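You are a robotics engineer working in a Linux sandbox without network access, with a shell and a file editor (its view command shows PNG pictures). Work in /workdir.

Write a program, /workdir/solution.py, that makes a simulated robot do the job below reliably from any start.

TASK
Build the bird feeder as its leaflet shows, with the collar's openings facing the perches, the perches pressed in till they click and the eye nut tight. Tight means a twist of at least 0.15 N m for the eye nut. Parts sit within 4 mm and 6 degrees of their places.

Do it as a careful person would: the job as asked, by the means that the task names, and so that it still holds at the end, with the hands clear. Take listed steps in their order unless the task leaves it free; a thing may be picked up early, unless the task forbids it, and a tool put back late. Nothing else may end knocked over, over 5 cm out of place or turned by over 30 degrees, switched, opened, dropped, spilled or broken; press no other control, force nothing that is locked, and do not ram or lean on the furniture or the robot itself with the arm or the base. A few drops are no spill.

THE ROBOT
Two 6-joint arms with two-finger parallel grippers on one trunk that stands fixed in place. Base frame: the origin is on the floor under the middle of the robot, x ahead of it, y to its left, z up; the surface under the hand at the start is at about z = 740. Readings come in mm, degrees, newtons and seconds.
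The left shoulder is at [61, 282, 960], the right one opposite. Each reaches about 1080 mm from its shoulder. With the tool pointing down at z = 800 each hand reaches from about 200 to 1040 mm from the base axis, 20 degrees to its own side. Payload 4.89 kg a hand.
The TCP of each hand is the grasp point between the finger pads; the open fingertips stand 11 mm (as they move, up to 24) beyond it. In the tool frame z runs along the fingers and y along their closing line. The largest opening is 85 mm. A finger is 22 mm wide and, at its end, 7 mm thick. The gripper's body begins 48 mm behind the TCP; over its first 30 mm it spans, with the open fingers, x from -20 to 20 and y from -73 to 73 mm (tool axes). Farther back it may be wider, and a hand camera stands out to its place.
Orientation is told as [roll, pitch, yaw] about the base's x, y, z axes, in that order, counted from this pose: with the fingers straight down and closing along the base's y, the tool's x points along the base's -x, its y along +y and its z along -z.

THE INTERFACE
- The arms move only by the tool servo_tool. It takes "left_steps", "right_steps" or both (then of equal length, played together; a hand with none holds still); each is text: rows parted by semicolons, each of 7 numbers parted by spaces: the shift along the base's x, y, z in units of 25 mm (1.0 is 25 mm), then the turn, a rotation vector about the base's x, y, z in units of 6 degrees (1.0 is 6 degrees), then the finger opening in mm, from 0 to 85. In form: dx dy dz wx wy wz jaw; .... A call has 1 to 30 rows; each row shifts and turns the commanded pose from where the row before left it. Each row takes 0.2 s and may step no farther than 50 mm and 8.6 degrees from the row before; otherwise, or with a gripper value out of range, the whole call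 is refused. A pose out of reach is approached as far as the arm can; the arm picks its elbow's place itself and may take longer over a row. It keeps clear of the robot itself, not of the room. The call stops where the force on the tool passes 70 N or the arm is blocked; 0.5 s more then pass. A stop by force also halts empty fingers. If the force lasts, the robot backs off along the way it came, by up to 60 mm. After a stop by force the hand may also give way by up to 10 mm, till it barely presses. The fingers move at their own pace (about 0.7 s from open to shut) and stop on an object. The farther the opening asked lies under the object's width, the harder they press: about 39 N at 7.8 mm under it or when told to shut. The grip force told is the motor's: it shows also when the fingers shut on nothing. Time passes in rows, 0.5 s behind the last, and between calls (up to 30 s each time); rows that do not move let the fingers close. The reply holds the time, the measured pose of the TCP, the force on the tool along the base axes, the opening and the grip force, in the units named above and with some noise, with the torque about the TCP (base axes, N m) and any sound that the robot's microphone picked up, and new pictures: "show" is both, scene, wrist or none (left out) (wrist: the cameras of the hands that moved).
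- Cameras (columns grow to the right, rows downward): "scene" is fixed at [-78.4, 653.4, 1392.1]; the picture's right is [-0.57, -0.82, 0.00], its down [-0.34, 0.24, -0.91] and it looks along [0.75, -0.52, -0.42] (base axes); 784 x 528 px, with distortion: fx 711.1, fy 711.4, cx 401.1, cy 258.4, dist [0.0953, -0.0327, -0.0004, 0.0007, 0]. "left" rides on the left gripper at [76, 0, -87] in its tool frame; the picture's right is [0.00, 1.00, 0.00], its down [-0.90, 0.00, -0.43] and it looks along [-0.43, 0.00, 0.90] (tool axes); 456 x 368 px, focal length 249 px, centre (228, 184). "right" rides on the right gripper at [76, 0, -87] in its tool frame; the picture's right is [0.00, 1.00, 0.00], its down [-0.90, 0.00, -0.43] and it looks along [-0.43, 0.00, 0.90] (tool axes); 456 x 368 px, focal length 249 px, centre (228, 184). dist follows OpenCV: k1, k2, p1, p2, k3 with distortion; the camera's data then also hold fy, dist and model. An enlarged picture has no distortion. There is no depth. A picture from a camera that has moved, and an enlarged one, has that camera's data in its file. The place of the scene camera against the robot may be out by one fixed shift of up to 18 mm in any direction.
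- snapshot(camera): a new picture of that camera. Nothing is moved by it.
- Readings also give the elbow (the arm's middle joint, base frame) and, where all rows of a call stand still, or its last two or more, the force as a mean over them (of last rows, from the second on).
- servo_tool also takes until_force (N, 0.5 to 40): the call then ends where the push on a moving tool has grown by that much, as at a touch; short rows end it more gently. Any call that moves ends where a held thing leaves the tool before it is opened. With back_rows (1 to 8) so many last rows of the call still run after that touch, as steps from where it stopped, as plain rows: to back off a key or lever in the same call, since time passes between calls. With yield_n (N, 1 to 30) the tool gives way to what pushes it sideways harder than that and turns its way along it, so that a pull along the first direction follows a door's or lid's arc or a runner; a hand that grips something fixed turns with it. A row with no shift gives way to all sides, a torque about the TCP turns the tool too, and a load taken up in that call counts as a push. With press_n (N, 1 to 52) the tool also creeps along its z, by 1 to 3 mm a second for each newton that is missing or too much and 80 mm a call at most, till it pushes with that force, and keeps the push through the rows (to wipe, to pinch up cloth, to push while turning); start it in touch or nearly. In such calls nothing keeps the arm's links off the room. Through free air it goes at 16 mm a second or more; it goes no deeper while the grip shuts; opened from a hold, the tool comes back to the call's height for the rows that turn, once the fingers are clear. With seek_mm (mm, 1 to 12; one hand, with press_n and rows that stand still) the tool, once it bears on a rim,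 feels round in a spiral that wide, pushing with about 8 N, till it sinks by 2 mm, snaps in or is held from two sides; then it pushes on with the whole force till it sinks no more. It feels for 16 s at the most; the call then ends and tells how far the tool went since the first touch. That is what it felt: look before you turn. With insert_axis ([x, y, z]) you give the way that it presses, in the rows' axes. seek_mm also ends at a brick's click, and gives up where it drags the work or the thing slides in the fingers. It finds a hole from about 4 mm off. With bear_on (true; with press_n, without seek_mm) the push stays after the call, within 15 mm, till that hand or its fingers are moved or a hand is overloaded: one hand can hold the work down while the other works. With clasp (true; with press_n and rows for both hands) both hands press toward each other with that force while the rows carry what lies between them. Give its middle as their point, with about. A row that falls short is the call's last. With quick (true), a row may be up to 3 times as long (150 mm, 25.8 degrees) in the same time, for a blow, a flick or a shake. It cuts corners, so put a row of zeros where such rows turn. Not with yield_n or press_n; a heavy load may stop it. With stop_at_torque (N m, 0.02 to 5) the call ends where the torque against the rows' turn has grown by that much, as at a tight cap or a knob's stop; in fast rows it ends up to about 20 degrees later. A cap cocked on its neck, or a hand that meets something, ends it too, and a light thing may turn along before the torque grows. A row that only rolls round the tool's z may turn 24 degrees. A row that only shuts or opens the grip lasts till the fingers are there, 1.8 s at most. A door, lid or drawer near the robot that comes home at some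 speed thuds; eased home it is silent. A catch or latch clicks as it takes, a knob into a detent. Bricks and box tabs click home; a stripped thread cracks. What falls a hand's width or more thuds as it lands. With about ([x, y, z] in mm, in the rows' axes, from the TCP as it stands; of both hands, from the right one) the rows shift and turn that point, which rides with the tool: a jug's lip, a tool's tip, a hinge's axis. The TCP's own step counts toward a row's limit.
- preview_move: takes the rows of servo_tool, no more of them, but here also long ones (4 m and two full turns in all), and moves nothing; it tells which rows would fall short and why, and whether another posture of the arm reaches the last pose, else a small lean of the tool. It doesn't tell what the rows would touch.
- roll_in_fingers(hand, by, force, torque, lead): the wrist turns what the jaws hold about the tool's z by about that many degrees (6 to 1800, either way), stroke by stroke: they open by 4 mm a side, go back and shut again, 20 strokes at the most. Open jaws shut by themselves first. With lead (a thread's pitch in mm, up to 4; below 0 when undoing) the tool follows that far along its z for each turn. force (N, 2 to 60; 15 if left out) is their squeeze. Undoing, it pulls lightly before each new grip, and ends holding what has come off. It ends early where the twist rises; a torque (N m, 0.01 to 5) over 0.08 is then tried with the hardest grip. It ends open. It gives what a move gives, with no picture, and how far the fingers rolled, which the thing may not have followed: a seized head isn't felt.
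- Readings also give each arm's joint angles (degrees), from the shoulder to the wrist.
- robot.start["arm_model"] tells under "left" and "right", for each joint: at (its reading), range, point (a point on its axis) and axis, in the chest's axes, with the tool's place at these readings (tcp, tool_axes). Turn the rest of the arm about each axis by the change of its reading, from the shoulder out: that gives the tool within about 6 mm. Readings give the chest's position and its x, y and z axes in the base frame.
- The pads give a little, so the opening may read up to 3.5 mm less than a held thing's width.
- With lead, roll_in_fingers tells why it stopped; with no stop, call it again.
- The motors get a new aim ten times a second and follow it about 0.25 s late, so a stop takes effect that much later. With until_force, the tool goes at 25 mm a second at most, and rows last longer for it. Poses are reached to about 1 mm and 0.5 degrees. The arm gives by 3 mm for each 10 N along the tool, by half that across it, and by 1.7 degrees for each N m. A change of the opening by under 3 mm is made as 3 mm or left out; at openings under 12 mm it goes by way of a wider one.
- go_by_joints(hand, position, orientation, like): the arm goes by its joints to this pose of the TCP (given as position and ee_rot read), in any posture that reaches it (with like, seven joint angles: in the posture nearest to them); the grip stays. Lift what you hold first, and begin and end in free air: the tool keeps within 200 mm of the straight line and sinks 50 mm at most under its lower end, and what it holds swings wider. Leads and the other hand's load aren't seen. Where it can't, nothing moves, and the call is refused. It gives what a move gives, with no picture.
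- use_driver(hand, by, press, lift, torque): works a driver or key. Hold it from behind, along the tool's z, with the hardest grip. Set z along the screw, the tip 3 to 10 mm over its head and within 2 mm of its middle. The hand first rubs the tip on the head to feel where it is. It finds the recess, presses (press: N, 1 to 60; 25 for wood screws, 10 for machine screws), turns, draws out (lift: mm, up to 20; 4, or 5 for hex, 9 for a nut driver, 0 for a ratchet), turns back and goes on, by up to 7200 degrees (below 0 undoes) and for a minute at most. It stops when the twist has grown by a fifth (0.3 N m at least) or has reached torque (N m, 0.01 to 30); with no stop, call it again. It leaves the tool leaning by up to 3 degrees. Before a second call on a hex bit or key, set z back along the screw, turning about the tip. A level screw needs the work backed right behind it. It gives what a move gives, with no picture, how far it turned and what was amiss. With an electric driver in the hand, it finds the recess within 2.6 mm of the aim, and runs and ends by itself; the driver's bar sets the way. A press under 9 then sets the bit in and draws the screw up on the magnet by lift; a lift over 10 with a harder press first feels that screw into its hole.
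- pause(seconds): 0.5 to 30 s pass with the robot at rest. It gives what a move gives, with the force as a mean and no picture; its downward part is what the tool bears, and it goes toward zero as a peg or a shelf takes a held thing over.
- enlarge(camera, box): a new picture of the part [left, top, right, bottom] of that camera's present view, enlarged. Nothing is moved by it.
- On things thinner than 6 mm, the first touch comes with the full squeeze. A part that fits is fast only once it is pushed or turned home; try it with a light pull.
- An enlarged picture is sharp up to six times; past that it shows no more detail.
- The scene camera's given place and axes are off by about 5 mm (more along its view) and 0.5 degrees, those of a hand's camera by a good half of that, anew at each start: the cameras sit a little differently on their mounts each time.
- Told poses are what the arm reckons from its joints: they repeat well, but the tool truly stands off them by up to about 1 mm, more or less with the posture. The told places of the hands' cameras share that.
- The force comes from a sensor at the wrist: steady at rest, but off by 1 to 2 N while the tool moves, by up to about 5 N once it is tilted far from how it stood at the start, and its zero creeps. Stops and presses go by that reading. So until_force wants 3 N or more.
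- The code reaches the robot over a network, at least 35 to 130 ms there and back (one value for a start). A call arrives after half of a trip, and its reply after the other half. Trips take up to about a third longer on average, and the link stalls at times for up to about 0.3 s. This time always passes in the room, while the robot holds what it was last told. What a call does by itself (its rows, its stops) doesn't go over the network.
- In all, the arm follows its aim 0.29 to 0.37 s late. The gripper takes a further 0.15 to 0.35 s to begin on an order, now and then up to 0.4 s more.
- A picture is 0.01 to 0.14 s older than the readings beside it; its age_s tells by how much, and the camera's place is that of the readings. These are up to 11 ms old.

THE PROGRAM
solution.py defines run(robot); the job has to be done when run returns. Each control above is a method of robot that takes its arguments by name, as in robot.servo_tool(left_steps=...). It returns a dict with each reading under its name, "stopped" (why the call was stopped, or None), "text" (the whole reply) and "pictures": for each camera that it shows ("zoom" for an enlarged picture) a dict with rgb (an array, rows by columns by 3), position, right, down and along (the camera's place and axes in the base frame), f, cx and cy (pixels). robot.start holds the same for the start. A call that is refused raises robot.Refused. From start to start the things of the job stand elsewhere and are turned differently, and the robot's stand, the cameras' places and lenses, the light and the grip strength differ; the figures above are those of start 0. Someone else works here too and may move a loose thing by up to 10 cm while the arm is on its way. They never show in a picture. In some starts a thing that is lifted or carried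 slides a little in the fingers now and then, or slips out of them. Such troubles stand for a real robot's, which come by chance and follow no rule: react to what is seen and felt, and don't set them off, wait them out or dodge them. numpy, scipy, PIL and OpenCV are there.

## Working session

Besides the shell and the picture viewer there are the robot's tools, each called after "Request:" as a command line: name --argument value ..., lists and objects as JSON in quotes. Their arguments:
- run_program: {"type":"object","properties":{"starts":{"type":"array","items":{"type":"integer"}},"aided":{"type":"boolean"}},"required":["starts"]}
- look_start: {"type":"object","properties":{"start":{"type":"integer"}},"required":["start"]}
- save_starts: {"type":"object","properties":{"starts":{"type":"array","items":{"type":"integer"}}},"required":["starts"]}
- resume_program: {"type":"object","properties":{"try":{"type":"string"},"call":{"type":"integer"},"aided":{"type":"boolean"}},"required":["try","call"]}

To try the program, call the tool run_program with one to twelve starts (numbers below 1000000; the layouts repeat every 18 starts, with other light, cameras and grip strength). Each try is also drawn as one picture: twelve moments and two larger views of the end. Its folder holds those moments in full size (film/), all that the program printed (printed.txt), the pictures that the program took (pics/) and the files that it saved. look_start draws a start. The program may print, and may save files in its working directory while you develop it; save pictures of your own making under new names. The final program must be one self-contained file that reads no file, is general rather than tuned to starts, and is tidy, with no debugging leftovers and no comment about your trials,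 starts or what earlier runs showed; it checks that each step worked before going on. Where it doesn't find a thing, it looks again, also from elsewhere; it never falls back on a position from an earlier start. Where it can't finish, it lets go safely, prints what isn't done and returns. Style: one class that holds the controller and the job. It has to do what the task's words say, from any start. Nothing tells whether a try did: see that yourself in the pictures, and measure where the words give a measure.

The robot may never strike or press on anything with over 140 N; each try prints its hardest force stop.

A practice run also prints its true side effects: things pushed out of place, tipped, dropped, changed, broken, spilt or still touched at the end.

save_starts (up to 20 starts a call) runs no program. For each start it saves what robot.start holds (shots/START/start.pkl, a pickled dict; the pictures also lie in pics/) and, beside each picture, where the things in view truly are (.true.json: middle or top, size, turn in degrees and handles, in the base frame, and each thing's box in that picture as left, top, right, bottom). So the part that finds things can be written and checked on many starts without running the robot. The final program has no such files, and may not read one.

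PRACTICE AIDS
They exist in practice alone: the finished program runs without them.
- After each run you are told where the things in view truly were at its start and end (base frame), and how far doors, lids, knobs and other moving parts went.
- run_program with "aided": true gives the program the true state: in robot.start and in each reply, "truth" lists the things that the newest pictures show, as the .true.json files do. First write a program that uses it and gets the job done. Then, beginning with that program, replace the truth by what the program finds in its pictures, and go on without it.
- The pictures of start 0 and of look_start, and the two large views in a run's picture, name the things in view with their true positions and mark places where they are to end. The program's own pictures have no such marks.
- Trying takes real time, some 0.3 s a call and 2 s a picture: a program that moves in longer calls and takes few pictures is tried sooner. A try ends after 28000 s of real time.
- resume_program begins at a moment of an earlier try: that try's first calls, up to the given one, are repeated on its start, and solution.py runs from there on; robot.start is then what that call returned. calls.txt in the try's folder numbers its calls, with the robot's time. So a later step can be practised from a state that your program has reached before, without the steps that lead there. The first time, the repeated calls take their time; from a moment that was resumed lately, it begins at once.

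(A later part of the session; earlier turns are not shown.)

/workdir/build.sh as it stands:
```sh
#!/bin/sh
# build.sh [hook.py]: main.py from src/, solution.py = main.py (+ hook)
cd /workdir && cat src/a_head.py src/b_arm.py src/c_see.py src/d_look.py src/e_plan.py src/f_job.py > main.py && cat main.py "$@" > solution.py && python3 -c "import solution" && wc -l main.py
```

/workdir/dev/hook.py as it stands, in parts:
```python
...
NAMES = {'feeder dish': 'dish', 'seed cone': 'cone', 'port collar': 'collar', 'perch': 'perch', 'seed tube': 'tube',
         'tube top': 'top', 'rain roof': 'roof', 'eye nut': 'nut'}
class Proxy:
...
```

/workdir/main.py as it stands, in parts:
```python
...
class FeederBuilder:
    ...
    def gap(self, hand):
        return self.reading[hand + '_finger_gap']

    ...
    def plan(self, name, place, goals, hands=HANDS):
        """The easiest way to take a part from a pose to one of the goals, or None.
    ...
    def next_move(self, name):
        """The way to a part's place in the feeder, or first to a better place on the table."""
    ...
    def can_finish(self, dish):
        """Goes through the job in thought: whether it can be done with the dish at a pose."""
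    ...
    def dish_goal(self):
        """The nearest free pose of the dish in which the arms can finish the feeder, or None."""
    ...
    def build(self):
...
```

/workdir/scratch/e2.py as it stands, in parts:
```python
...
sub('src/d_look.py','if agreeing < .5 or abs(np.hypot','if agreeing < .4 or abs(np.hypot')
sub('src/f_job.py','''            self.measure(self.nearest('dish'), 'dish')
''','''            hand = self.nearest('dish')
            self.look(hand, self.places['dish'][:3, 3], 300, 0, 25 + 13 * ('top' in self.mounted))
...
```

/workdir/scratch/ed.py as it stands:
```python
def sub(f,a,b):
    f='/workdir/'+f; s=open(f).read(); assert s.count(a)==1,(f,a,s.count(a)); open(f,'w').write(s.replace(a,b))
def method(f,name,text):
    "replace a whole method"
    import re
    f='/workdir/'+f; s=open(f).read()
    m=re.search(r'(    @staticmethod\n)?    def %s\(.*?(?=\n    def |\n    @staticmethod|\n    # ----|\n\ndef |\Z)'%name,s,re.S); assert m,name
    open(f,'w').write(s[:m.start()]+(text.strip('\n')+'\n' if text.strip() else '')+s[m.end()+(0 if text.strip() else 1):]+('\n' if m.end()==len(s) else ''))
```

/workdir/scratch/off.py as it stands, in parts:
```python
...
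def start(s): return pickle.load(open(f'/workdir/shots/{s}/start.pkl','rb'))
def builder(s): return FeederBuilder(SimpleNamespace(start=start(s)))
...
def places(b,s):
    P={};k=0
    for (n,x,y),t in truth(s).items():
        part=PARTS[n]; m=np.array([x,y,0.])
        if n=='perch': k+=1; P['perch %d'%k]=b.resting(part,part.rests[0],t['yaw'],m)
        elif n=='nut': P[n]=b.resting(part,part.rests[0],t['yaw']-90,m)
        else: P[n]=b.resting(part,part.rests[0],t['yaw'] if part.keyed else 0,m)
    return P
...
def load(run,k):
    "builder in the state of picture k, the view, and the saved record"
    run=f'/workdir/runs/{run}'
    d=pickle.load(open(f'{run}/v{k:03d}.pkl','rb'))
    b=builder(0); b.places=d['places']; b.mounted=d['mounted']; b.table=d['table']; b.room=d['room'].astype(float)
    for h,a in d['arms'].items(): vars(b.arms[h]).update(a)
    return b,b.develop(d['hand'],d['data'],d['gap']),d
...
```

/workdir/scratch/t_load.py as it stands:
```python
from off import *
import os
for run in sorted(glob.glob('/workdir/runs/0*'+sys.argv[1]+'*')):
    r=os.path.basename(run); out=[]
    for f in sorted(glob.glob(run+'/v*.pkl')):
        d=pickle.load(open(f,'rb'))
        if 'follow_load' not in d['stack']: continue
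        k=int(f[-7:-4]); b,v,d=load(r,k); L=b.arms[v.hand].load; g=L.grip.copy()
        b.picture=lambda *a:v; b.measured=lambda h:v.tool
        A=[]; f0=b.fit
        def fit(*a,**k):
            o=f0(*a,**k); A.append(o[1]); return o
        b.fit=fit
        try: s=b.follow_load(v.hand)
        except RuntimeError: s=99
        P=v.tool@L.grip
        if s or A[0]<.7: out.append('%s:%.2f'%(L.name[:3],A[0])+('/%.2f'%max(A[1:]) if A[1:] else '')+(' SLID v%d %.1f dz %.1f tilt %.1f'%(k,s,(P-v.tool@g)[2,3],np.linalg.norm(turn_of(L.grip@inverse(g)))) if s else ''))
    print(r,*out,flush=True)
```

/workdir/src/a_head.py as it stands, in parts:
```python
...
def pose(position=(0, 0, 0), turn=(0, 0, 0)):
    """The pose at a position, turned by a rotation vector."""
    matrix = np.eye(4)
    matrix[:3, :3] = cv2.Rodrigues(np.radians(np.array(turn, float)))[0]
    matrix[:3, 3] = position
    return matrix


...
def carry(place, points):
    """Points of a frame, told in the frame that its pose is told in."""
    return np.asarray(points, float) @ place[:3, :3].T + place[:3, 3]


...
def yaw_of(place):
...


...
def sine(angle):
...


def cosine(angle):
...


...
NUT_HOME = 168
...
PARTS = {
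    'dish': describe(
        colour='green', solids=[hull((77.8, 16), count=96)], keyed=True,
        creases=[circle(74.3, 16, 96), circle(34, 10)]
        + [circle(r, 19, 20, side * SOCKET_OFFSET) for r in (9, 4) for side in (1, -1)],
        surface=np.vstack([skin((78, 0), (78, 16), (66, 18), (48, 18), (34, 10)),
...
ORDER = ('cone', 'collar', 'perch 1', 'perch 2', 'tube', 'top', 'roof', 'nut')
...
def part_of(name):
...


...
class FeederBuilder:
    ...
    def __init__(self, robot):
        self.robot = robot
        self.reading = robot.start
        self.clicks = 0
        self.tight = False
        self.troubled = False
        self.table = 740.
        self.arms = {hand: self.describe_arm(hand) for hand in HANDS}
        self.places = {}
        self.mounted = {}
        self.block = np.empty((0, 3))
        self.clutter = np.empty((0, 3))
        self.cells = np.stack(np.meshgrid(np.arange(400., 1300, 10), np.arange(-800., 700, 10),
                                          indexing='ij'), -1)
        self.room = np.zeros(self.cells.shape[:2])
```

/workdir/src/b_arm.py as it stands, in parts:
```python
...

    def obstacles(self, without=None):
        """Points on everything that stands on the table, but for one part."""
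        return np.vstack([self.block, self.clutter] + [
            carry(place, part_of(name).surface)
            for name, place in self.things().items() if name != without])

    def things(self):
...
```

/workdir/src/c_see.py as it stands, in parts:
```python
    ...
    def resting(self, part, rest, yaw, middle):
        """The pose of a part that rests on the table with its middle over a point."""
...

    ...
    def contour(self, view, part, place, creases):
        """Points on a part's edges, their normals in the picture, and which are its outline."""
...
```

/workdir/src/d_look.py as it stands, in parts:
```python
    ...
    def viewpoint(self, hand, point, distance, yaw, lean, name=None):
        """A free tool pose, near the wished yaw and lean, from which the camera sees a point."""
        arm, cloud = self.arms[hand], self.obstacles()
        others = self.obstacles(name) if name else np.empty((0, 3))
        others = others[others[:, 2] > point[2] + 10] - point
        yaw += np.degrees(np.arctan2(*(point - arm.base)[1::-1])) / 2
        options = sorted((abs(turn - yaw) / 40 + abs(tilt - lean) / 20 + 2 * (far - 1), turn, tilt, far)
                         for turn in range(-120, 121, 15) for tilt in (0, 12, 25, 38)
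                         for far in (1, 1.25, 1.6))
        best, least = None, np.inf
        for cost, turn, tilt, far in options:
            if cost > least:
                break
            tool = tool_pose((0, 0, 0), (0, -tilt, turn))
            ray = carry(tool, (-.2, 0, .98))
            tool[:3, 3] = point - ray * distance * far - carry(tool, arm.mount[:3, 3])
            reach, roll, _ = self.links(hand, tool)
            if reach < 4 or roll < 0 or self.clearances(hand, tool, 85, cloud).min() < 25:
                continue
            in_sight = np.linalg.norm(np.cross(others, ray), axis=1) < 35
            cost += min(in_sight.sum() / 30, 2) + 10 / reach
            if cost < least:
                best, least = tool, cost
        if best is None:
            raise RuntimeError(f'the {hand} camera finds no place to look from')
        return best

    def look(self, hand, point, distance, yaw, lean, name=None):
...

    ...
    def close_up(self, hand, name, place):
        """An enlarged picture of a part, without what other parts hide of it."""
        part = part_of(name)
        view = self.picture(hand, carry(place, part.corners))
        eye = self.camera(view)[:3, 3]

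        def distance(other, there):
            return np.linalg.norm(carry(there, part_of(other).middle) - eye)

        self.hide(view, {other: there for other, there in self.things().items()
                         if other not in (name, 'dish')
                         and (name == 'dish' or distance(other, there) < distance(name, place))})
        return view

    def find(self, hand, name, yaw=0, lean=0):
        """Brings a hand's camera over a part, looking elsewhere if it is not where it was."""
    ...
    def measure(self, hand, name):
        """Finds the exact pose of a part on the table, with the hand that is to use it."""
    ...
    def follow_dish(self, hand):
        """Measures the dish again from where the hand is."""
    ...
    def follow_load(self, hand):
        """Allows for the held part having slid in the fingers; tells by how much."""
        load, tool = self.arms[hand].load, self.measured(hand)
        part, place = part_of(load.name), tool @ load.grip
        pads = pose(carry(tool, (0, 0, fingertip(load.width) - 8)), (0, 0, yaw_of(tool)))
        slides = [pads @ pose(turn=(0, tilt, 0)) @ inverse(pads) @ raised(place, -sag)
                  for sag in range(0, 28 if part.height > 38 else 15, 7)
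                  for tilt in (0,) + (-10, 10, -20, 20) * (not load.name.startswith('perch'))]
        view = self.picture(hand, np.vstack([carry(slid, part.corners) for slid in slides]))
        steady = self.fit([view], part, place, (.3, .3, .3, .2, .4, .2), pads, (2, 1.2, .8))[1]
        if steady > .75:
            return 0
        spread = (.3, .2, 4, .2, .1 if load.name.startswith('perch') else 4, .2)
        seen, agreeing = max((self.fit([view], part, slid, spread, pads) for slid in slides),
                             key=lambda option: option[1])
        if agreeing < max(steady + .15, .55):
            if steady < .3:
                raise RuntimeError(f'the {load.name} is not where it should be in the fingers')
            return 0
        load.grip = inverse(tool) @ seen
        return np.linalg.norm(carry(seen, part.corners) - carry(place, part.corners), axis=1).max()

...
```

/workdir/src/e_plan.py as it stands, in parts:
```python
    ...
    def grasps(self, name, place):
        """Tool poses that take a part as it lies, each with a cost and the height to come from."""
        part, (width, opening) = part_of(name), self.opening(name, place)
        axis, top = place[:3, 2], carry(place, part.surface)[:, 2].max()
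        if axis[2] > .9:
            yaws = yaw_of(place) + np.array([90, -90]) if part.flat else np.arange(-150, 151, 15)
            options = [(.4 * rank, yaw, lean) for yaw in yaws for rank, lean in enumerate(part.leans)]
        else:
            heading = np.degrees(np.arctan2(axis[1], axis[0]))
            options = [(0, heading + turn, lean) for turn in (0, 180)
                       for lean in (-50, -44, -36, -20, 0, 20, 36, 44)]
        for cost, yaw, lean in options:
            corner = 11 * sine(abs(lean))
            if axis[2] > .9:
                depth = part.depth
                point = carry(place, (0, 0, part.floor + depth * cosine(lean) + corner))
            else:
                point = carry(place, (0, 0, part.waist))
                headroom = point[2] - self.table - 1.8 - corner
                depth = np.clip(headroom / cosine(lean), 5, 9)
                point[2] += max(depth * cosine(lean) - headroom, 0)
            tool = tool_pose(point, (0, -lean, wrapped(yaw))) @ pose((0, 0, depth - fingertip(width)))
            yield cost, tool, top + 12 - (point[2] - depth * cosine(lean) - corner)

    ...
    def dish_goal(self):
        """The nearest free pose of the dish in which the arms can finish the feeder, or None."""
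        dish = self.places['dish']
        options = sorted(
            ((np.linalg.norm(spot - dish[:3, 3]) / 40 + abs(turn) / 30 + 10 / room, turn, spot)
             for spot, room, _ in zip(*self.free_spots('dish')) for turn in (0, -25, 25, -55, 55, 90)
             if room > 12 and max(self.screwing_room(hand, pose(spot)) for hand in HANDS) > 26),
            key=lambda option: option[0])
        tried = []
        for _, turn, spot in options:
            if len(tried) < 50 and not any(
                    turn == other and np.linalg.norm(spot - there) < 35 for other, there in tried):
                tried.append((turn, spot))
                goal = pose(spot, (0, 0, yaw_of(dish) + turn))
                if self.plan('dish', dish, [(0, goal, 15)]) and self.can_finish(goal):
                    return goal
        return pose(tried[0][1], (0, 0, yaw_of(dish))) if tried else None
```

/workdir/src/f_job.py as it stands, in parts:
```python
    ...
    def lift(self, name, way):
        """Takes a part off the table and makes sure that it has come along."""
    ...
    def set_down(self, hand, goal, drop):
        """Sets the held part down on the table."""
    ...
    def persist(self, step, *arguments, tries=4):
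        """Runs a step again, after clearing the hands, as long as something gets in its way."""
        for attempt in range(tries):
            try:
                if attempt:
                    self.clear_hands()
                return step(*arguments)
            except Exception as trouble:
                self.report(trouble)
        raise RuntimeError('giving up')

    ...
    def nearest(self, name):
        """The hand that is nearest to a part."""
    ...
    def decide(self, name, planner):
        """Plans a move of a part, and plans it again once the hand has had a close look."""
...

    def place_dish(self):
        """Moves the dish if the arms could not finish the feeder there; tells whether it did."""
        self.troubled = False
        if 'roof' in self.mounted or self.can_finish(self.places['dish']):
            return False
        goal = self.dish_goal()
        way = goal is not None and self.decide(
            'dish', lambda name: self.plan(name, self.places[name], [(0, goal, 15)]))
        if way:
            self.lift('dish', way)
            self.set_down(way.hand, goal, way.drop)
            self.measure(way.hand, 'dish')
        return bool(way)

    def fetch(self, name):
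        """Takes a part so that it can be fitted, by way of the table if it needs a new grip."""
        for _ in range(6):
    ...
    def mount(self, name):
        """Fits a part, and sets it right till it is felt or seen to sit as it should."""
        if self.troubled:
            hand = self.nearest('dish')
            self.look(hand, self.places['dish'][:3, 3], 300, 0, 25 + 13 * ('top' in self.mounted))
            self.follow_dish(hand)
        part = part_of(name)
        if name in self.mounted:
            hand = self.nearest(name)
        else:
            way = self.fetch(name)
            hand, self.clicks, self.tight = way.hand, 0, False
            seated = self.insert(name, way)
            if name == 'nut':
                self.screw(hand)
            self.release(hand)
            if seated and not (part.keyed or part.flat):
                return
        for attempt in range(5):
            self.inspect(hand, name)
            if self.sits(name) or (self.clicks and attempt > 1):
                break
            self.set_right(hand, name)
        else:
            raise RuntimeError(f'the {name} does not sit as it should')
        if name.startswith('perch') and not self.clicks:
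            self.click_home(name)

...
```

View /workdir/scratch/a.png

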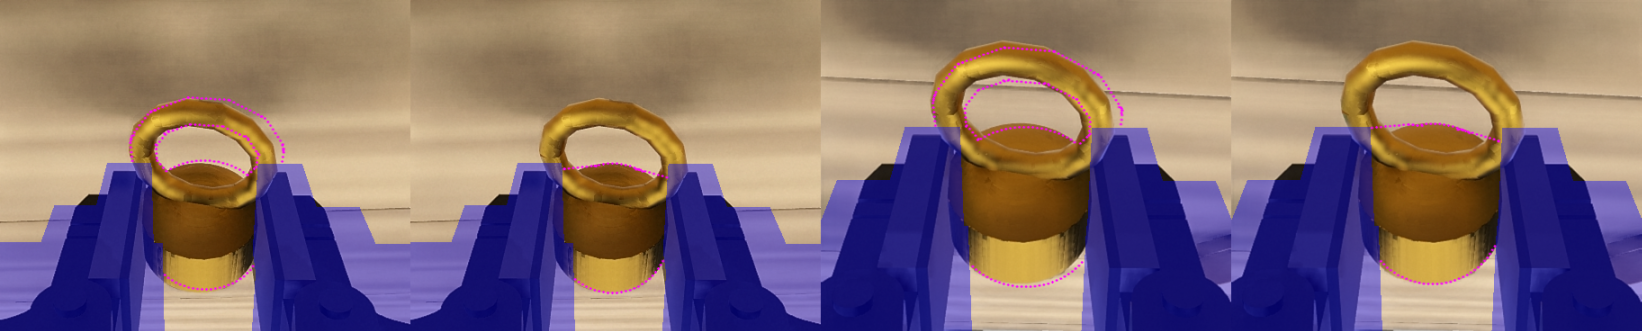

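```bash
cd /workdir/scratch && cat > e5.py <<'E'
from ed import *
sub('src/d_look.py','''        seen, agreeing = max((self.fit([view], part, slid, spread, pads) for slid in slides),
                             key=lambda option: option[1])
''','''        expected, seen, agreeing = len(self.contour(view, part, place, True)[0]) + 1, place, 0
        for slid in slides:
            slid, share = self.fit([view], part, slid, spread, pads)
            share *= min(len(self.contour(view, part, slid, True)[0]) / (.9 * expected), 1)
            if share > agreeing:
                seen, agreeing = slid, share
''')
method('src/f_job.py','place_dish','''
    def place_dish(self):
        """Moves the dish till the arms can finish the feeder; tells whether it was moved."""
        self.troubled, moves = False, 0
        while moves < 3 and 'roof' not in self.mounted and not self.can_finish(self.places['dish']):
            goal = self.dish_goal()
            way = goal is not None and self.decide(
                'dish', lambda name: self.plan(name, self.places[name], [(0, goal, 15)]))
            if not way:
                break
            self.lift('dish', way)
            self.set_down(way.hand, goal, way.drop)
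            self.measure(way.hand, 'dish')
            moves += 1
        return moves > 0
''')
E
python3 e5.py; cd .. && ./build.sh dev/hook.py; cd scratch; python3 t_load.py 19_ | grep -o '[a-z]*:[0-9./]* SLID v[0-9]* [0-9.]*' | xargs; python3 t_load.py 18_ | grep -o '[a-z]*:[0-9./]* SLID v[0-9]* [0-9.]*' | xargs; cat > t_drop.py <<'E'
from off import *
rng=np.random.default_rng(int(sys.argv[1])); res=[]
for trial in range(int(sys.argv[2])):
    b=builder(0)
    top=((b.cells[...,0]>615)&(b.cells[...,0]<1300)&(b.cells[...,1]>-560)&(b.cells[...,1]<370)).astype(np.uint8)
    b.room=10*cv2.distanceTransform(top,cv2.DIST_L2,5)
    dx,dy=[(850,-89),(879,-170),(826,-83),(811,-184),(861,-116)][trial%5]
    b.places={'dish':pose((dx,dy,740),(0,0,rng.uniform(-90,90)))}
    b.mounted={n:pose(({'perch 1':58,'perch 2':-58}.get(n,0),0,part_of(n).seat)) for n in ORDER[:-1]}
    r,a,h=rng.uniform(100,220),rng.uniform(-180,180),rng.uniform(-180,180); rest=PARTS['nut'].rests[trial%4==3]
    b.places['nut']=b.resting(PARTS['nut'],rest,h,np.array([dx+r*cosine(a),dy+r*sine(a),0])); o=''
    for k in range(4):
        w=b.next_move('nut')
        if not w: o+='FAIL'; break
        o+='%s%.0f '%(w.hand[0],w.cost)
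        if w.final: break
        b.places['nut']=w.goal
    print('r%3d a%4d h%4d %s %s'%(r,a,h,'LU'[trial%4==3],o),flush=True)
E
(python3 t_drop.py 1 30 > /tmp/d1.txt & python3 t_drop.py 2 30 > /tmp/d2.txt; wait); cat /tmp/d1.txt /tmp/d2.txt | sort | paste - - - | column -t -s$'\t'
```

```text
1545 main.py
tub:0.28/0.56 SLID v67 22.6 con:0.66/0.82 SLID v26 1.4
con:0.69/0.85 SLID v20 1.8 per:0.64/0.86 SLID v40 2.7 per:0.48/0.70 SLID v37 2.1 per:0.49/0.73 SLID v44 2.0 nut:0.48/0.99 SLID v78 3.4 per:0.68/0.88 SLID v36 1.6 per:0.62/0.87 SLID v37 1.6 nut:0.74/0.98 SLID v79 18.3bash: column: command not found
```

```bash
cat /tmp/d1.txt /tmp/d2.txt | sort | paste - - - ; cat /tmp/d1.txt /tmp/d2.txt | grep -c FAIL
```

```text
r100 a  52 h  79 U FAIL	r100 a -85 h -28 U r4 r1 	r100 a-126 h-104 L FAIL
r103 a  91 h  13 L FAIL	r104 a  72 h -15 L FAIL	r105 a -39 h -48 U FAIL
r106 a 171 h  41 L r5 r4 r2 	r106 a 173 h -19 L r5 r4 r1 	r107 a 117 h-120 L l9 r5 r2 
r112 a-107 h 138 U r3 r1 	r121 a  37 h-139 U FAIL	r127 a  68 h  19 U l5 r2 
r129 a  96 h-103 L r8 r5 r2 	r129 a -87 h-153 U r4 	r133 a  -5 h 173 L FAIL
r133 a-102 h  50 L r4 r4 r2 	r135 a 113 h-146 L r6 r2 	r135 a 153 h 102 L r5 r2 
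r135 a-176 h 117 L r4 r2 	r136 a  40 h -77 L FAIL	r138 a  68 h-115 L FAIL
r140 a   8 h-102 U FAIL	r141 a  15 h-109 L FAIL	r148 a-106 h -85 L r5 r2 
r150 a  32 h-171 L FAIL	r150 a  59 h -15 L r6 r4 r2 	r150 a 117 h -32 L r4 l5 r2 
r151 a 132 h  47 L l5 r2 	r161 a   3 h  91 U FAIL	r161 a 140 h  99 L r5 r2 
r163 a -14 h-157 L FAIL	r168 a  42 h   2 L r6 r4 r1 	r171 a 130 h -22 L r4 r4 r2 
r173 a 118 h   0 L r4 r4 r2 	r174 a   1 h 157 L FAIL	r175 a -43 h  81 L r5 r4 r2 
r178 a  22 h-125 L FAIL	r180 a -27 h  47 U r6 r1 	r180 a 145 h 132 L l5 r1 
r181 a -39 h-112 L r6 r2 	r186 a  14 h -80 L FAIL	r187 a-112 h-160 L r5 r2 
r191 a  71 h-133 L l6 r1 	r191 a -33 h-109 L r6 r2 	r192 a-156 h-113 U r1 
r193 a  40 h 150 L l7 r1 	r194 a -70 h -16 U r2 	r196 a-111 h-150 L r4 r1 
r198 a  65 h 103 L l6 r2 	r199 a-144 h -17 L r4 r2 	r200 a -41 h 170 L r4 r1 
r201 a  51 h -33 L r6 r4 r1 	r202 a  33 h -86 L FAIL	r203 a 135 h -10 L r9 r2 
r210 a -10 h  69 L FAIL	r210 a 117 h 138 U r2 	r214 a-128 h 161 L r4 r2 
r215 a-125 h  -6 L r4 r2 	r215 a-158 h-104 L r5 r2 	r216 a   5 h-138 U FAIL
20
```

```bash
cd /workdir/scratch && cat > e6.py <<'E'
from ed import *
method('src/b_arm.py','obstacles','''
    def obstacles(self, without=None):
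        """Points on everything that stands on the table, but for one part and what it bears."""
        return np.vstack([self.block, self.clutter] + [
            carry(place, part_of(name).surface) for name, place in self.things(without).items()])
''')
method('src/b_arm.py','things','''
    def things(self, without=None):
        """The poses of all parts that are not in a hand."""
        gone = {without, *(arm.load.name for arm in self.arms.values() if arm.load)}
        if 'dish' in gone:
            gone.update(self.mounted)
        seats = {name: self.places['dish'] @ seat for name, seat in self.mounted.items()}
        return {name: place for name, place in {**self.places, **seats}.items() if name not in gone}
''')
sub('src/e_plan.py','''        if axis[2] > .9:
            yaws = yaw_of(place)''','''        floor = NUT_HOME + 1.5 if name == 'dish' and 'roof' in self.mounted else part.floor
        if axis[2] > .9:
            yaws = yaw_of(place)''')
sub('src/e_plan.py','(0, 0, part.floor + depth','(0, 0, floor + depth')
sub('src/f_job.py',"while moves < 3 and 'roof' not in self.mounted and not","while moves < 3 and 'nut' not in self.mounted and not")
sub('src/f_job.py','''            hand = self.nearest('dish')
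            self.look(hand, self.places['dish'][:3, 3], 300, 0, 25 + 13 * ('top' in self.mounted))
            self.follow_dish(hand)
''','''            self.measure(self.nearest('dish'), 'dish')
''')
sub('src/d_look.py','''        part = part_of(name)
        self.find(hand, name, *(-40, 25)''','''        part = part_of(name)
        if name == 'dish' and self.mounted:
            self.look(hand, self.places[name][:3, 3], 300, 0, 38 if 'top' in self.mounted else 12)
            self.follow_dish(hand)
            return
        self.find(hand, name, *(-40, 25)''')
sub('src/d_look.py','''        yaw += np.degrees(''','''        yaw += self.sway + np.degrees(''')
sub('src/a_head.py','''        self.troubled = False
''','''        self.troubled = False
        self.sway = 0
''')
sub('src/f_job.py','''        for attempt in range(tries):
            try:
''','''        for attempt in range(tries):
            self.sway = (0, 0, 25, -25, 45, -45)[attempt % 6]
            try:
''')
E
python3 e6.py; cd .. && ./build.sh dev/hook.py; cd scratch; sed -i "s/    for k in range(4):/    if not b.can_finish(b.places['dish']):\n        t=time.time(); g=b.dish_goal(); o+='D%.0f(%.0fs) '%(np.linalg.norm((g-b.places['dish'])[:2,3]),time.time()-t); b.places['dish']=g\n    for k in range(4):/" t_drop.py; (python3 t_drop.py 1 24 > /tmp/d1.txt & python3 t_drop.py 2 24 > /tmp/d2.txt; wait); cat /tmp/d1.txt /tmp/d2.txt | grep D | sort | paste - - 
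```

```text
1551 main.py
r100 a  52 h  79 U D51(11s) r5 r1 	r103 a  91 h  13 L D44(9s) r5 r4 r1 
r104 a  72 h -15 L D36(7s) r5 r4 r1 	r105 a -39 h -48 U D39(5s) r2 
r107 a 117 h-120 L D10(5s) r4 r5 r2 	r121 a  37 h-139 U D37(6s) l5 r1 
r133 a  -5 h 173 L D66(16s) r8 r4 r2 	r138 a  68 h-115 L D31(6s) r6 r4 r1 
r140 a   8 h-102 U D112(124s) r5 r1 	r150 a  32 h-171 L D32(7s) r3 l4 r1 
r161 a   3 h  91 U D112(99s) r7 r1 	r163 a -14 h-157 L D33(4s) r5 r1 
r174 a   1 h 157 L D5(73s) FAIL	r178 a  22 h-125 L D35(7s) r7 r1 
r186 a  14 h -80 L D1(85s) FAIL	r202 a  33 h -86 L D1(72s) FAIL
r203 a 135 h -10 L D33(6s) r4 r4 r1 	r210 a -10 h  69 L D1(79s) FAIL
r216 a   5 h-138 U D5(157s) FAIL	
```

```bash
cd /workdir/scratch && cat > e7.py <<'E'
from ed import *
sub('src/e_plan.py','''        dish = self.places['dish']
        options = sorted(''','''        dish = self.places['dish']
        turns = (0,) if 'perch 2' in self.mounted else (0, -25, 25, -55, 55, 90)
        options = sorted(''')
sub('src/e_plan.py','for turn in (0, -25, 25, -55, 55, 90)','for turn in turns')
E
python3 e7.py; cd ..; cat > dev/drop.py <<'E'

# ======== stress test: drops carried parts on purpose (development only)
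class Dropper(Debug):
    dropped = set()
    def travel(self, hand, target, opening=None):
        load = self.arms[hand].load
        if not hasattr(self, 'dice'): self.dice = np.random.default_rng(int(self.robot.start['pictures']['left']['rgb'].sum()) % 100000)
        self.fuse = None
        if load and load.name not in self.dropped and load.name != 'dish' and sys._getframe(1).f_code.co_name == 'insert':
            self.dropped.add(load.name)
            if self.dice.random() < .45: self.fuse = hand, int(self.dice.integers(0, 9))
        try: super().travel(hand, target, opening)
        finally: self.fuse = None
    fuse = None
    def use(self, control, **kw):
        if self.fuse and self.fuse[0] + '_steps' in kw:
            hand, n = self.fuse; rows = kw[hand + '_steps'].split(';')
            if n >= len(rows): self.fuse = hand, n - len(rows)
            else:
                load = self.arms[hand].load; self.fuse = None
                wide = min(self.gap(hand) + 14, 85)
                rows = rows[:n] + [' '.join(r.split()[:6] + [str(wide)]) for r in rows[n:n + 4]]
                kw[hand + '_steps'] = ';'.join(rows)
                super().use(control, **kw)
                r = super().use(control, **{hand + '_steps': ';'.join(['0 0 0 0 0 0 0'] * 7)})
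                print('DROPPED', load.name, 'from', load.origin[:3, 3], 'tool at', r[hand + '_position'], 'dish', self.places['dish'][:2, 3])
                r = dict(r, stopped='dropped'); self.after = load.name
                return r
        return super().use(control, **kw)
    after = None
    def develop(self, hand, data, gap):
        view = super().develop(hand, data, gap)
        seen = [t for t in self.truth if self.after and NAMES.get(t['name']) == self.after.split()[0]]
        if seen:
            print('LANDED', self.after, [(t['centre'], t['tilt']) for t in seen]); self.after = None
        return view
def run(robot):
    t = time.time()
    Dropper(Proxy(robot)).build()
    print('real time %.0f' % (time.time() - t))
    print(' ' * 2600 + '.')
E
./build.sh dev/hook.py dev/drop.py
```

```text
1552 main.py
```

Request:
run_program --starts '[30,31,32,33,36,37,41,44]' --aided true

```text
start 30: the program ran to its end; ended at 6203 s after 3799 calls; force stops 0; side effects: none; picture: runs/021_start30/film.png
truly, at the start (base frame, mm): feeder dish middle [855.0, -190.0, 829.0], turned -90.0 degrees; seed cone middle [685.0, -371.0, 754.0], turned -125.0 degrees; port collar middle [995.0, 17.0, 760.0], turned 65.0 degrees; seed tube middle [709.0, -195.0, 790.0], turned 164.0 degrees; tube top middle [873.0, -33.0, 747.0], turned -118.0 degrees; rain roof middle [875.0, -407.0, 758.0], turned 73.0 degrees; perch middle [798.0, 94.0, 764.0], turned -30.0 degrees; perch middle [859.0, 59.0, 764.0], turned -30.0 degrees; eye nut middle [723.0, -54.0, 749.0], turned -81.0 degrees; perch block middle [829.0, 77.0, 748.0], turned -120.0 degrees
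truly, at the end (base frame, mm): feeder dish middle [839.0, -200.0, 829.0], turned -105.0 degrees; seed cone middle [839.0, -199.0, 760.0], turned -140.0 degrees; port collar middle [839.0, -199.0, 766.0], turned 74.0 degrees; seed tube middle [709.0, -195.0, 790.0], turned 164.0 degrees; tube top middle [873.0, -33.0, 747.0], turned -118.0 degrees; rain roof middle [875.0, -407.0, 758.0], turned 73.0 degrees; perch middle [824.0, -256.0, 768.0], turned -105.0 degrees; perch middle [924.0, -130.0, 747.0], turned 177.0 degrees; eye nut middle [723.0, -54.0, 749.0], turned -81.0 degrees
                                                                                                                                                                                                                                                                                                                                                                                                                                                                                                                                                                                                                                                                                                                                                                                                                                                                                                                                                                                                                                                                                                                                                                                                                                                                                                                                                                                                                                                                                                                                                                                                                                                                                                                                                                                                                                                                             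                                                                                                                                                                                                                                                                                                                                                                                                                                                                                                                                                                                                                                                                                                                     .

start 31: the program ran to its end; ended at 511 s after 261 calls; force stops 0; side effects: none; picture: runs/021_start31/film.png
truly, at the start (base frame, mm): feeder dish middle [892.0, -108.0, 829.0], turned -105.0 degrees; seed cone middle [859.0, 234.0, 754.0], turned -155.0 degrees; port collar middle [709.0, -121.0, 760.0], turned -65.0 degrees; seed tube middle [747.0, -211.0, 790.0], turned 91.0 degrees; tube top middle [881.0, 94.0, 747.0], turned 145.0 degrees; rain roof middle [922.0, -397.0, 758.0], turned 117.0 degrees; perch middle [716.0, 153.0, 764.0], turned -22.0 degrees; perch middle [781.0, 127.0, 764.0], turned -22.0 degrees; eye nut middle [676.0, 37.0, 749.0], turned -69.0 degrees; perch block middle [748.0, 140.0, 748.0], turned -112.0 degrees
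truly, at the end (base frame, mm): feeder dish middle [862.0, -121.0, 829.0], turned -130.0 degrees; seed cone middle [861.0, -121.0, 760.0], turned -160.0 degrees; port collar middle [627.0, -37.0, 760.0], turned 171.0 degrees; seed tube middle [747.0, -211.0, 790.0], turned 91.0 degrees; rain roof middle [922.0, -397.0, 758.0], turned 117.0 degrees; perch middle [716.0, 153.0, 764.0], turned -22.0 degrees; perch middle [781.0, 127.0, 764.0], turned -22.0 degrees; eye nut middle [676.0, 37.0, 749.0], turned -69.0 degrees
                                                                                                                                                                                                                                                                                                                                                                                                                                                                                                                                                                                                                                                                                                                                                                                                                                                                                                                                                                                                                                                                                                                                                                                                                                                                                                                                                                                                                                                                                                                                                                                                                                                                                                                                                                                                                                                                                                                                               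                                                                                                                                                                                                                                                                                                                                                                                                                                                                                                                                                                                                                                                   .

start 32: the program did not end by itself; ended at 5146 s after 1646 calls; force stops 0; side effects: none; picture: runs/021_start32/film.png
truly, at the start (base frame, mm): feeder dish middle [910.0, 66.0, 829.0], turned 152.0 degrees; seed cone middle [709.0, -24.0, 754.0], turned 44.0 degrees; port collar middle [893.0, -115.0, 760.0], turned 111.0 degrees; seed tube middle [930.0, -199.0, 790.0], turned -2.0 degrees; tube top middle [719.0, 116.0, 747.0], turned -41.0 degrees; rain roof middle [877.0, -305.0, 758.0], turned 89.0 degrees; perch middle [691.0, 279.0, 764.0], turned -36.0 degrees; perch middle [748.0, 238.0, 764.0], turned -36.0 degrees; eye nut middle [658.0, -245.0, 749.0], turned -92.0 degrees; perch block middle [720.0, 258.0, 748.0], turned -126.0 degrees; fountain top middle [775.0, -535.0, 750.0], turned 0.0 degrees
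truly, at the end (base frame, mm): feeder dish middle [851.0, 90.0, 829.0], turned 150.0 degrees; seed cone middle [850.0, 90.0, 760.0], turned 44.0 degrees; port collar middle [935.0, -135.0, 769.0], turned 80.0 degrees; seed tube middle [930.0, -199.0, 790.0], turned -2.0 degrees; tube top middle [719.0, 116.0, 747.0], turned -41.0 degrees; rain roof middle [877.0, -305.0, 758.0], turned 89.0 degrees; perch middle [691.0, 279.0, 764.0], turned -36.0 degrees; perch middle [748.0, 238.0, 764.0], turned -36.0 degrees; eye nut middle [658.0, -245.0, 749.0], turned -92.0 degrees; leaflet middle [1166.0, 43.0, 873.0], turned -92.0 degrees
ilt 0
   v353 measure/fit_resting fit 0.90 moved [ 0.8 -0.6 -3. ] collar at [ 935.  -135.8  766.7] yaw -12.0 tilt 87.6 ERR [-0.  -0.8 -2.3] dyaw -2.0 truetilt 88
   v354 measure/fit_resting fit 0.86 moved [-0.8  0.7 -2.2] collar at [ 934.1 -135.2  767.8] yaw -12.3 tilt 86.8 ERR [-0.9 -0.2 -1.2] dyaw -2.3 truetilt 88
   MEASURED right collar at [ 934.1 -135.2  767.8] yaw -12.3 tilt 86.8 ERR [-0.9 -0.2 -1.2] dyaw -2.3 truetilt 88
   MEASURED left dish at [850.1  89.8 829.1] yaw -30.0 tilt 0.0 ERR [-0.9 -0.2  0.1] dyaw 0.0 truetilt 0
TAKE dish left cost 0.5 [ -0. -30. -15.] goal [850.  90. 740.] call 1589 t 4997.6
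   v356 take/take fit 0.97 moved [-0.3 -0.2  0.1] dish at [849.9  89.6 829.2] yaw -29.9 tilt 0.1 ERR [-1.1 -0.4  0.2] dyaw 0.1 truetilt 0
   lower [844.6  91.4] short 0.6 [-2.1 -0.1 -1.7]
   MEASURED left dish at [850.3  89.9 829.1] yaw -30.0 tilt 0.0 ERR [-0.7 -0.1  0.1] dyaw 0.0 truetilt 0
   MEASURED left dish at [850.3  90.  829. ] yaw -30.0 tilt 0.0 ERR [-0.7 -0.   0. ] dyaw 0.0 truetilt 0
TAKE dish left cost 0.5 [ -0. -30. -15.] goal [850.  90. 740.] call 1605 t 5050.7
   v359 take/take fit 0.97 moved [-0.1 -0.1  0.3] dish at [850.2  90.  829.3] yaw -30.1 tilt 0.1 ERR [-0.8  0.   0.3] dyaw -0.1 truetilt 0
   lower [844.1  91.5] short 0.1 [-2.6  0.  -1.9]
   MEASURED left dish at [850.3  89.6 829.2] yaw -29.9 tilt 0.0 ERR [-0.7 -0.4  0.2] dyaw 0.1 truetilt 0
   MEASURED left dish at [850.4  89.6 829.1] yaw -29.9 tilt 0.0 ERR [-0.6 -0.4  0.1] dyaw 0.1 truetilt 0
TAKE dish left cost 0.5 [ -0. -30. -15.] goal [850.  90. 740.] call 1621 t 5103.6
   v362 take/take fit 0.96 moved [-0.5 -0.4  0.1] dish at [850.   89.2 829.3] yaw -29.9 tilt 0.1 ERR [-1.  -0.8  0.3] dyaw 0.1 truetilt 0
   lower [844.   91.5] short 0.2 [-2.4 -0.6 -1.7]
   MEASURED left dish at [850.1  89.3 829.1] yaw -29.9 tilt 0.0 ERR [-0.9 -0.7  0.1] dyaw 0.1 truetilt 0
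Trouble: the arms find no way to fit the collar.
   at call 1635 picture 364 ['mount', 'fetch']
   MEASURED left dish at [849.9  89.5 829.2] yaw -29.9 tilt 0.0 ERR [-1.1 -0.5  0.2] dyaw 0.1 truetilt 0
   v366 measure/fit_resting fit 0.89 moved [ 0.8 -0.9 -3. ] collar at [ 935.  -136.   766.7] yaw -11.9 tilt 87.6 ERR [ 0.  -1.  -2.3] dyaw -1.9 truetilt 88
   v367 measure/fit_resting fit 0.85 moved [-0.7  0.6 -2.4] collar at [ 934.3 -135.5  767.5] yaw -12.2 tilt 86.9 ERR [-0.7 -0.5 -1.5] dyaw -2.2 truetilt 88
   MEASURED right collar at [ 934.3 -135.5  767.5] yaw -12.2 tilt 86.9 ERR [-0.7 -0.5 -1.5] dyaw -2.2 truetilt 88

start 33: the program ran to its end; ended at 4230 s after 2507 calls; force stops 0; side effects: none; picture: runs/021_start33/film.png
truly, at the start (base frame, mm): feeder dish middle [833.0, -203.0, 829.0], turned -166.0 degrees; seed cone middle [983.0, -170.0, 754.0], turned -137.0 degrees; port collar middle [842.0, 195.0, 760.0], turned -173.0 degrees; seed tube middle [737.0, -390.0, 790.0], turned -68.0 degrees; tube top middle [959.0, -38.0, 747.0], turned -17.0 degrees; rain roof middle [903.0, -390.0, 758.0], turned -3.0 degrees; perch middle [750.0, 51.0, 764.0], turned 5.0 degrees; perch middle [819.0, 57.0, 764.0], turned 5.0 degrees; eye nut middle [828.0, -62.0, 749.0], turned -163.0 degrees; perch block middle [785.0, 54.0, 748.0], turned -85.0 degrees
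truly, at the end (base frame, mm): feeder dish middle [830.0, -208.0, 829.0], turned -165.0 degrees; seed cone middle [831.0, -207.0, 760.0], turned -170.0 degrees; port collar middle [830.0, -208.0, 766.0], turned -166.0 degrees; seed tube middle [737.0, -390.0, 790.0], turned -68.0 degrees; tube top middle [959.0, -38.0, 747.0], turned -17.0 degrees; rain roof middle [903.0, -390.0, 758.0], turned -3.0 degrees; perch middle [713.0, -19.0, 747.0], turned -98.0 degrees; perch middle [819.0, 57.0, 764.0], turned 5.0 degrees; eye nut middle [828.0, -62.0, 749.0], turned -163.0 degrees
                                                                                                                                                                                                                                                                                                                                                                                                                                                                                                                                                                                                                                                                                                                                                                                                                                                                                                                                                                                                                                                                                                                                                                                                                                                                                                                                                                                                                                                                                                                                                                                                                                                                                                                                                                                                                                                                                 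                                                                                                                                                                                                                                                                                                                                                                                                                                                                                                                                                                                                                                                                                                                 .

start 36: the program ran to its end; ended at 5416 s after 3056 calls; force stops 0; side effects: none; picture: runs/021_start36/film.png
truly, at the start (base frame, mm): feeder dish middle [833.0, 2.0, 829.0], turned -15.0 degrees; seed cone middle [974.0, -1.0, 754.0], turned 25.0 degrees; port collar middle [871.0, 288.0, 760.0], turned 53.0 degrees; seed tube middle [685.0, -87.0, 790.0], turned 111.0 degrees; tube top middle [916.0, 159.0, 747.0], turned -160.0 degrees; rain roof middle [866.0, -305.0, 758.0], turned 115.0 degrees; perch middle [731.0, 193.0, 764.0], turned -21.0 degrees; perch middle [797.0, 168.0, 764.0], turned -21.0 degrees; eye nut middle [678.0, 36.0, 749.0], turned 61.0 degrees; perch block middle [764.0, 181.0, 748.0], turned -111.0 degrees
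truly, at the end (base frame, mm): feeder dish middle [809.0, 10.0, 829.0], turned -30.0 degrees; seed cone middle [810.0, 11.0, 760.0], turned 9.0 degrees; port collar middle [809.0, 11.0, 766.0], turned -30.0 degrees; seed tube middle [685.0, -87.0, 790.0], turned 111.0 degrees; tube top middle [916.0, 159.0, 747.0], turned -160.0 degrees; rain roof middle [866.0, -305.0, 758.0], turned 115.0 degrees; perch middle [731.0, 193.0, 764.0], turned -21.0 degrees; perch middle [775.0, 170.0, 763.0], turned 83.0 degrees; eye nut middle [678.0, 36.0, 749.0], turned 61.0 degrees
                                                                                                                                                                                                                                                                                                                                                                                                                                                                                                                                                                                                                                                                                                                                                                                                                                                                                                                                                                                                                                                                                                                                                                                                                                                                                                                                                                                                                                                                                                                                                                                                                                                                                                                                                                                                                                                                                            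                                                                                                                                                                                                                                                                                                                                                                                                                                                                                                                                                                                                                                                                                                      .

start 37: the program ran to its end; ended at 3721 s after 2231 calls; force stops 0; side effects: none; picture: runs/021_start37/film.png
truly, at the start (base frame, mm): feeder dish middle [836.0, -224.0, 829.0], turned -104.0 degrees; seed cone middle [688.0, -207.0, 754.0], turned 86.0 degrees; port collar middle [730.0, -67.0, 760.0], turned 135.0 degrees; seed tube middle [978.0, -291.0, 790.0], turned -159.0 degrees; tube top middle [752.0, 92.0, 747.0], turned -49.0 degrees; rain roof middle [796.0, -480.0, 758.0], turned 153.0 degrees; perch middle [872.0, -28.0, 764.0], turned 14.0 degrees; perch middle [940.0, -10.0, 764.0], turned 14.0 degrees; eye nut middle [664.0, 27.0, 749.0], turned -18.0 degrees
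truly, at the end (base frame, mm): feeder dish middle [828.0, -219.0, 829.0], turned -105.0 degrees; seed cone middle [828.0, -219.0, 760.0], turned 82.0 degrees; port collar middle [828.0, -219.0, 766.0], turned 68.0 degrees; seed tube middle [978.0, -291.0, 790.0], turned -159.0 degrees; tube top middle [752.0, 92.0, 747.0], turned -49.0 degrees; rain roof middle [796.0, -480.0, 758.0], turned 153.0 degrees; perch middle [730.0, -64.0, 747.0], turned -90.0 degrees; perch middle [940.0, -10.0, 764.0], turned 14.0 degrees; eye nut middle [664.0, 27.0, 749.0], turned -18.0 degrees
                                                                                                                                                                                                                                                                                                                                                                                                                                                                                                                                                                                                                                                                                                                                                                                                                                                                                                                                                                                                                                                                                                                                                                                                                                                                                                                                                                                                                                                                                                                                                                                                                                                                                                                                                                                                                                                                                    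                                                                                                                                                                                                                                                                                                                                                                                                                                                                                                                                                                                                                                                                                                              .

start 41: the program ran to its end; ended at 634 s after 375 calls; force stops 0; side effects: none; picture: runs/021_start41/film.png
truly, at the start (base frame, mm): feeder dish middle [855.0, -90.0, 829.0], turned -90.0 degrees; seed cone middle [697.0, 37.0, 754.0], turned -18.0 degrees; port collar middle [884.0, 96.0, 760.0], turned 22.0 degrees; seed tube middle [989.0, -202.0, 790.0], turned -135.0 degrees; tube top middle [979.0, 88.0, 747.0], turned -77.0 degrees; rain roof middle [887.0, -343.0, 758.0], turned 43.0 degrees; perch middle [857.0, 195.0, 764.0], turned 8.0 degrees; perch middle [926.0, 204.0, 764.0], turned 8.0 degrees; eye nut middle [769.0, -251.0, 749.0], turned 15.0 degrees; perch block middle [891.0, 199.0, 748.0], turned -82.0 degrees
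truly, at the end (base frame, mm): feeder dish middle [854.0, -89.0, 829.0], turned -90.0 degrees; seed cone middle [854.0, -89.0, 760.0], turned 128.0 degrees; port collar middle [853.0, -89.0, 766.0], turned 84.0 degrees; seed tube middle [989.0, -202.0, 790.0], turned -135.0 degrees; tube top middle [979.0, 88.0, 747.0], turned -77.0 degrees; rain roof middle [887.0, -343.0, 758.0], turned 43.0 degrees; perch middle [857.0, 195.0, 764.0], turned 8.0 degrees; perch middle [926.0, 204.0, 764.0], turned 8.0 degrees; eye nut middle [769.0, -251.0, 749.0], turned 15.0 degrees
                                                                                                                                                                                                                                                                                                                                                                                                                                                                                                                                                                                                                                                                                                                                                                                                                                                                                                                                                                                                                                                                                                                                                                                                                                                                                                                                                                                                                                                                                                                                                                                                                                                                                                                                                                                                                                                                                          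                                                                                                                                                                                                                                                                                                                                                                                                                                                                                                                                                                                                                                                                                                        .

start 44: the program ran to its end; ended at 1039 s after 533 calls; force stops 0; side effects: none; picture: runs/021_start44/film.png
truly, at the start (base frame, mm): feeder dish middle [832.0, -51.0, 829.0], turned -77.0 degrees; seed cone middle [908.0, 111.0, 754.0], turned 141.0 degrees; port collar middle [876.0, -207.0, 760.0], turned -17.0 degrees; seed tube middle [968.0, -255.0, 790.0], turned 66.0 degrees; tube top middle [678.0, -117.0, 747.0], turned -46.0 degrees; rain roof middle [774.0, -330.0, 758.0], turned -100.0 degrees; perch middle [769.0, 203.0, 764.0], turned 34.0 degrees; perch middle [827.0, 242.0, 764.0], turned 34.0 degrees; eye nut middle [994.0, -71.0, 749.0], turned -68.0 degrees; perch block middle [798.0, 222.0, 748.0], turned -56.0 degrees; fountain top middle [775.0, -585.0, 750.0], turned 0.0 degrees
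truly, at the end (base frame, mm): feeder dish middle [810.0, -20.0, 829.0], turned -132.0 degrees; seed cone middle [810.0, -20.0, 776.0], turned 85.0 degrees; port collar middle [809.0, -19.0, 766.0], turned -134.0 degrees; seed tube middle [808.0, -19.0, 824.0], turned 173.0 degrees; rain roof middle [810.0, -19.0, 889.0], turned -98.0 degrees; perch middle [771.0, -62.0, 768.0], turned 47.0 degrees; perch middle [849.0, 23.0, 768.0], turned 47.0 degrees; eye nut middle [810.0, -19.0, 929.0], turned 45.0 degrees
                                                                                                                                                                                                                                                                                                                                                                                                                                                                                                                                                                                                                                                                                                                                                                                                                                                                                                                                                                                                                                                                                                                                                                                                                                                                                                                                                                                                                                                                                                                                                                                                                                                                                                                                                                                                                                                                                                                                                      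                                                                                                                                                                                                                                                                                                                                                                                                                                                                                                                                                                                                                                            .
```

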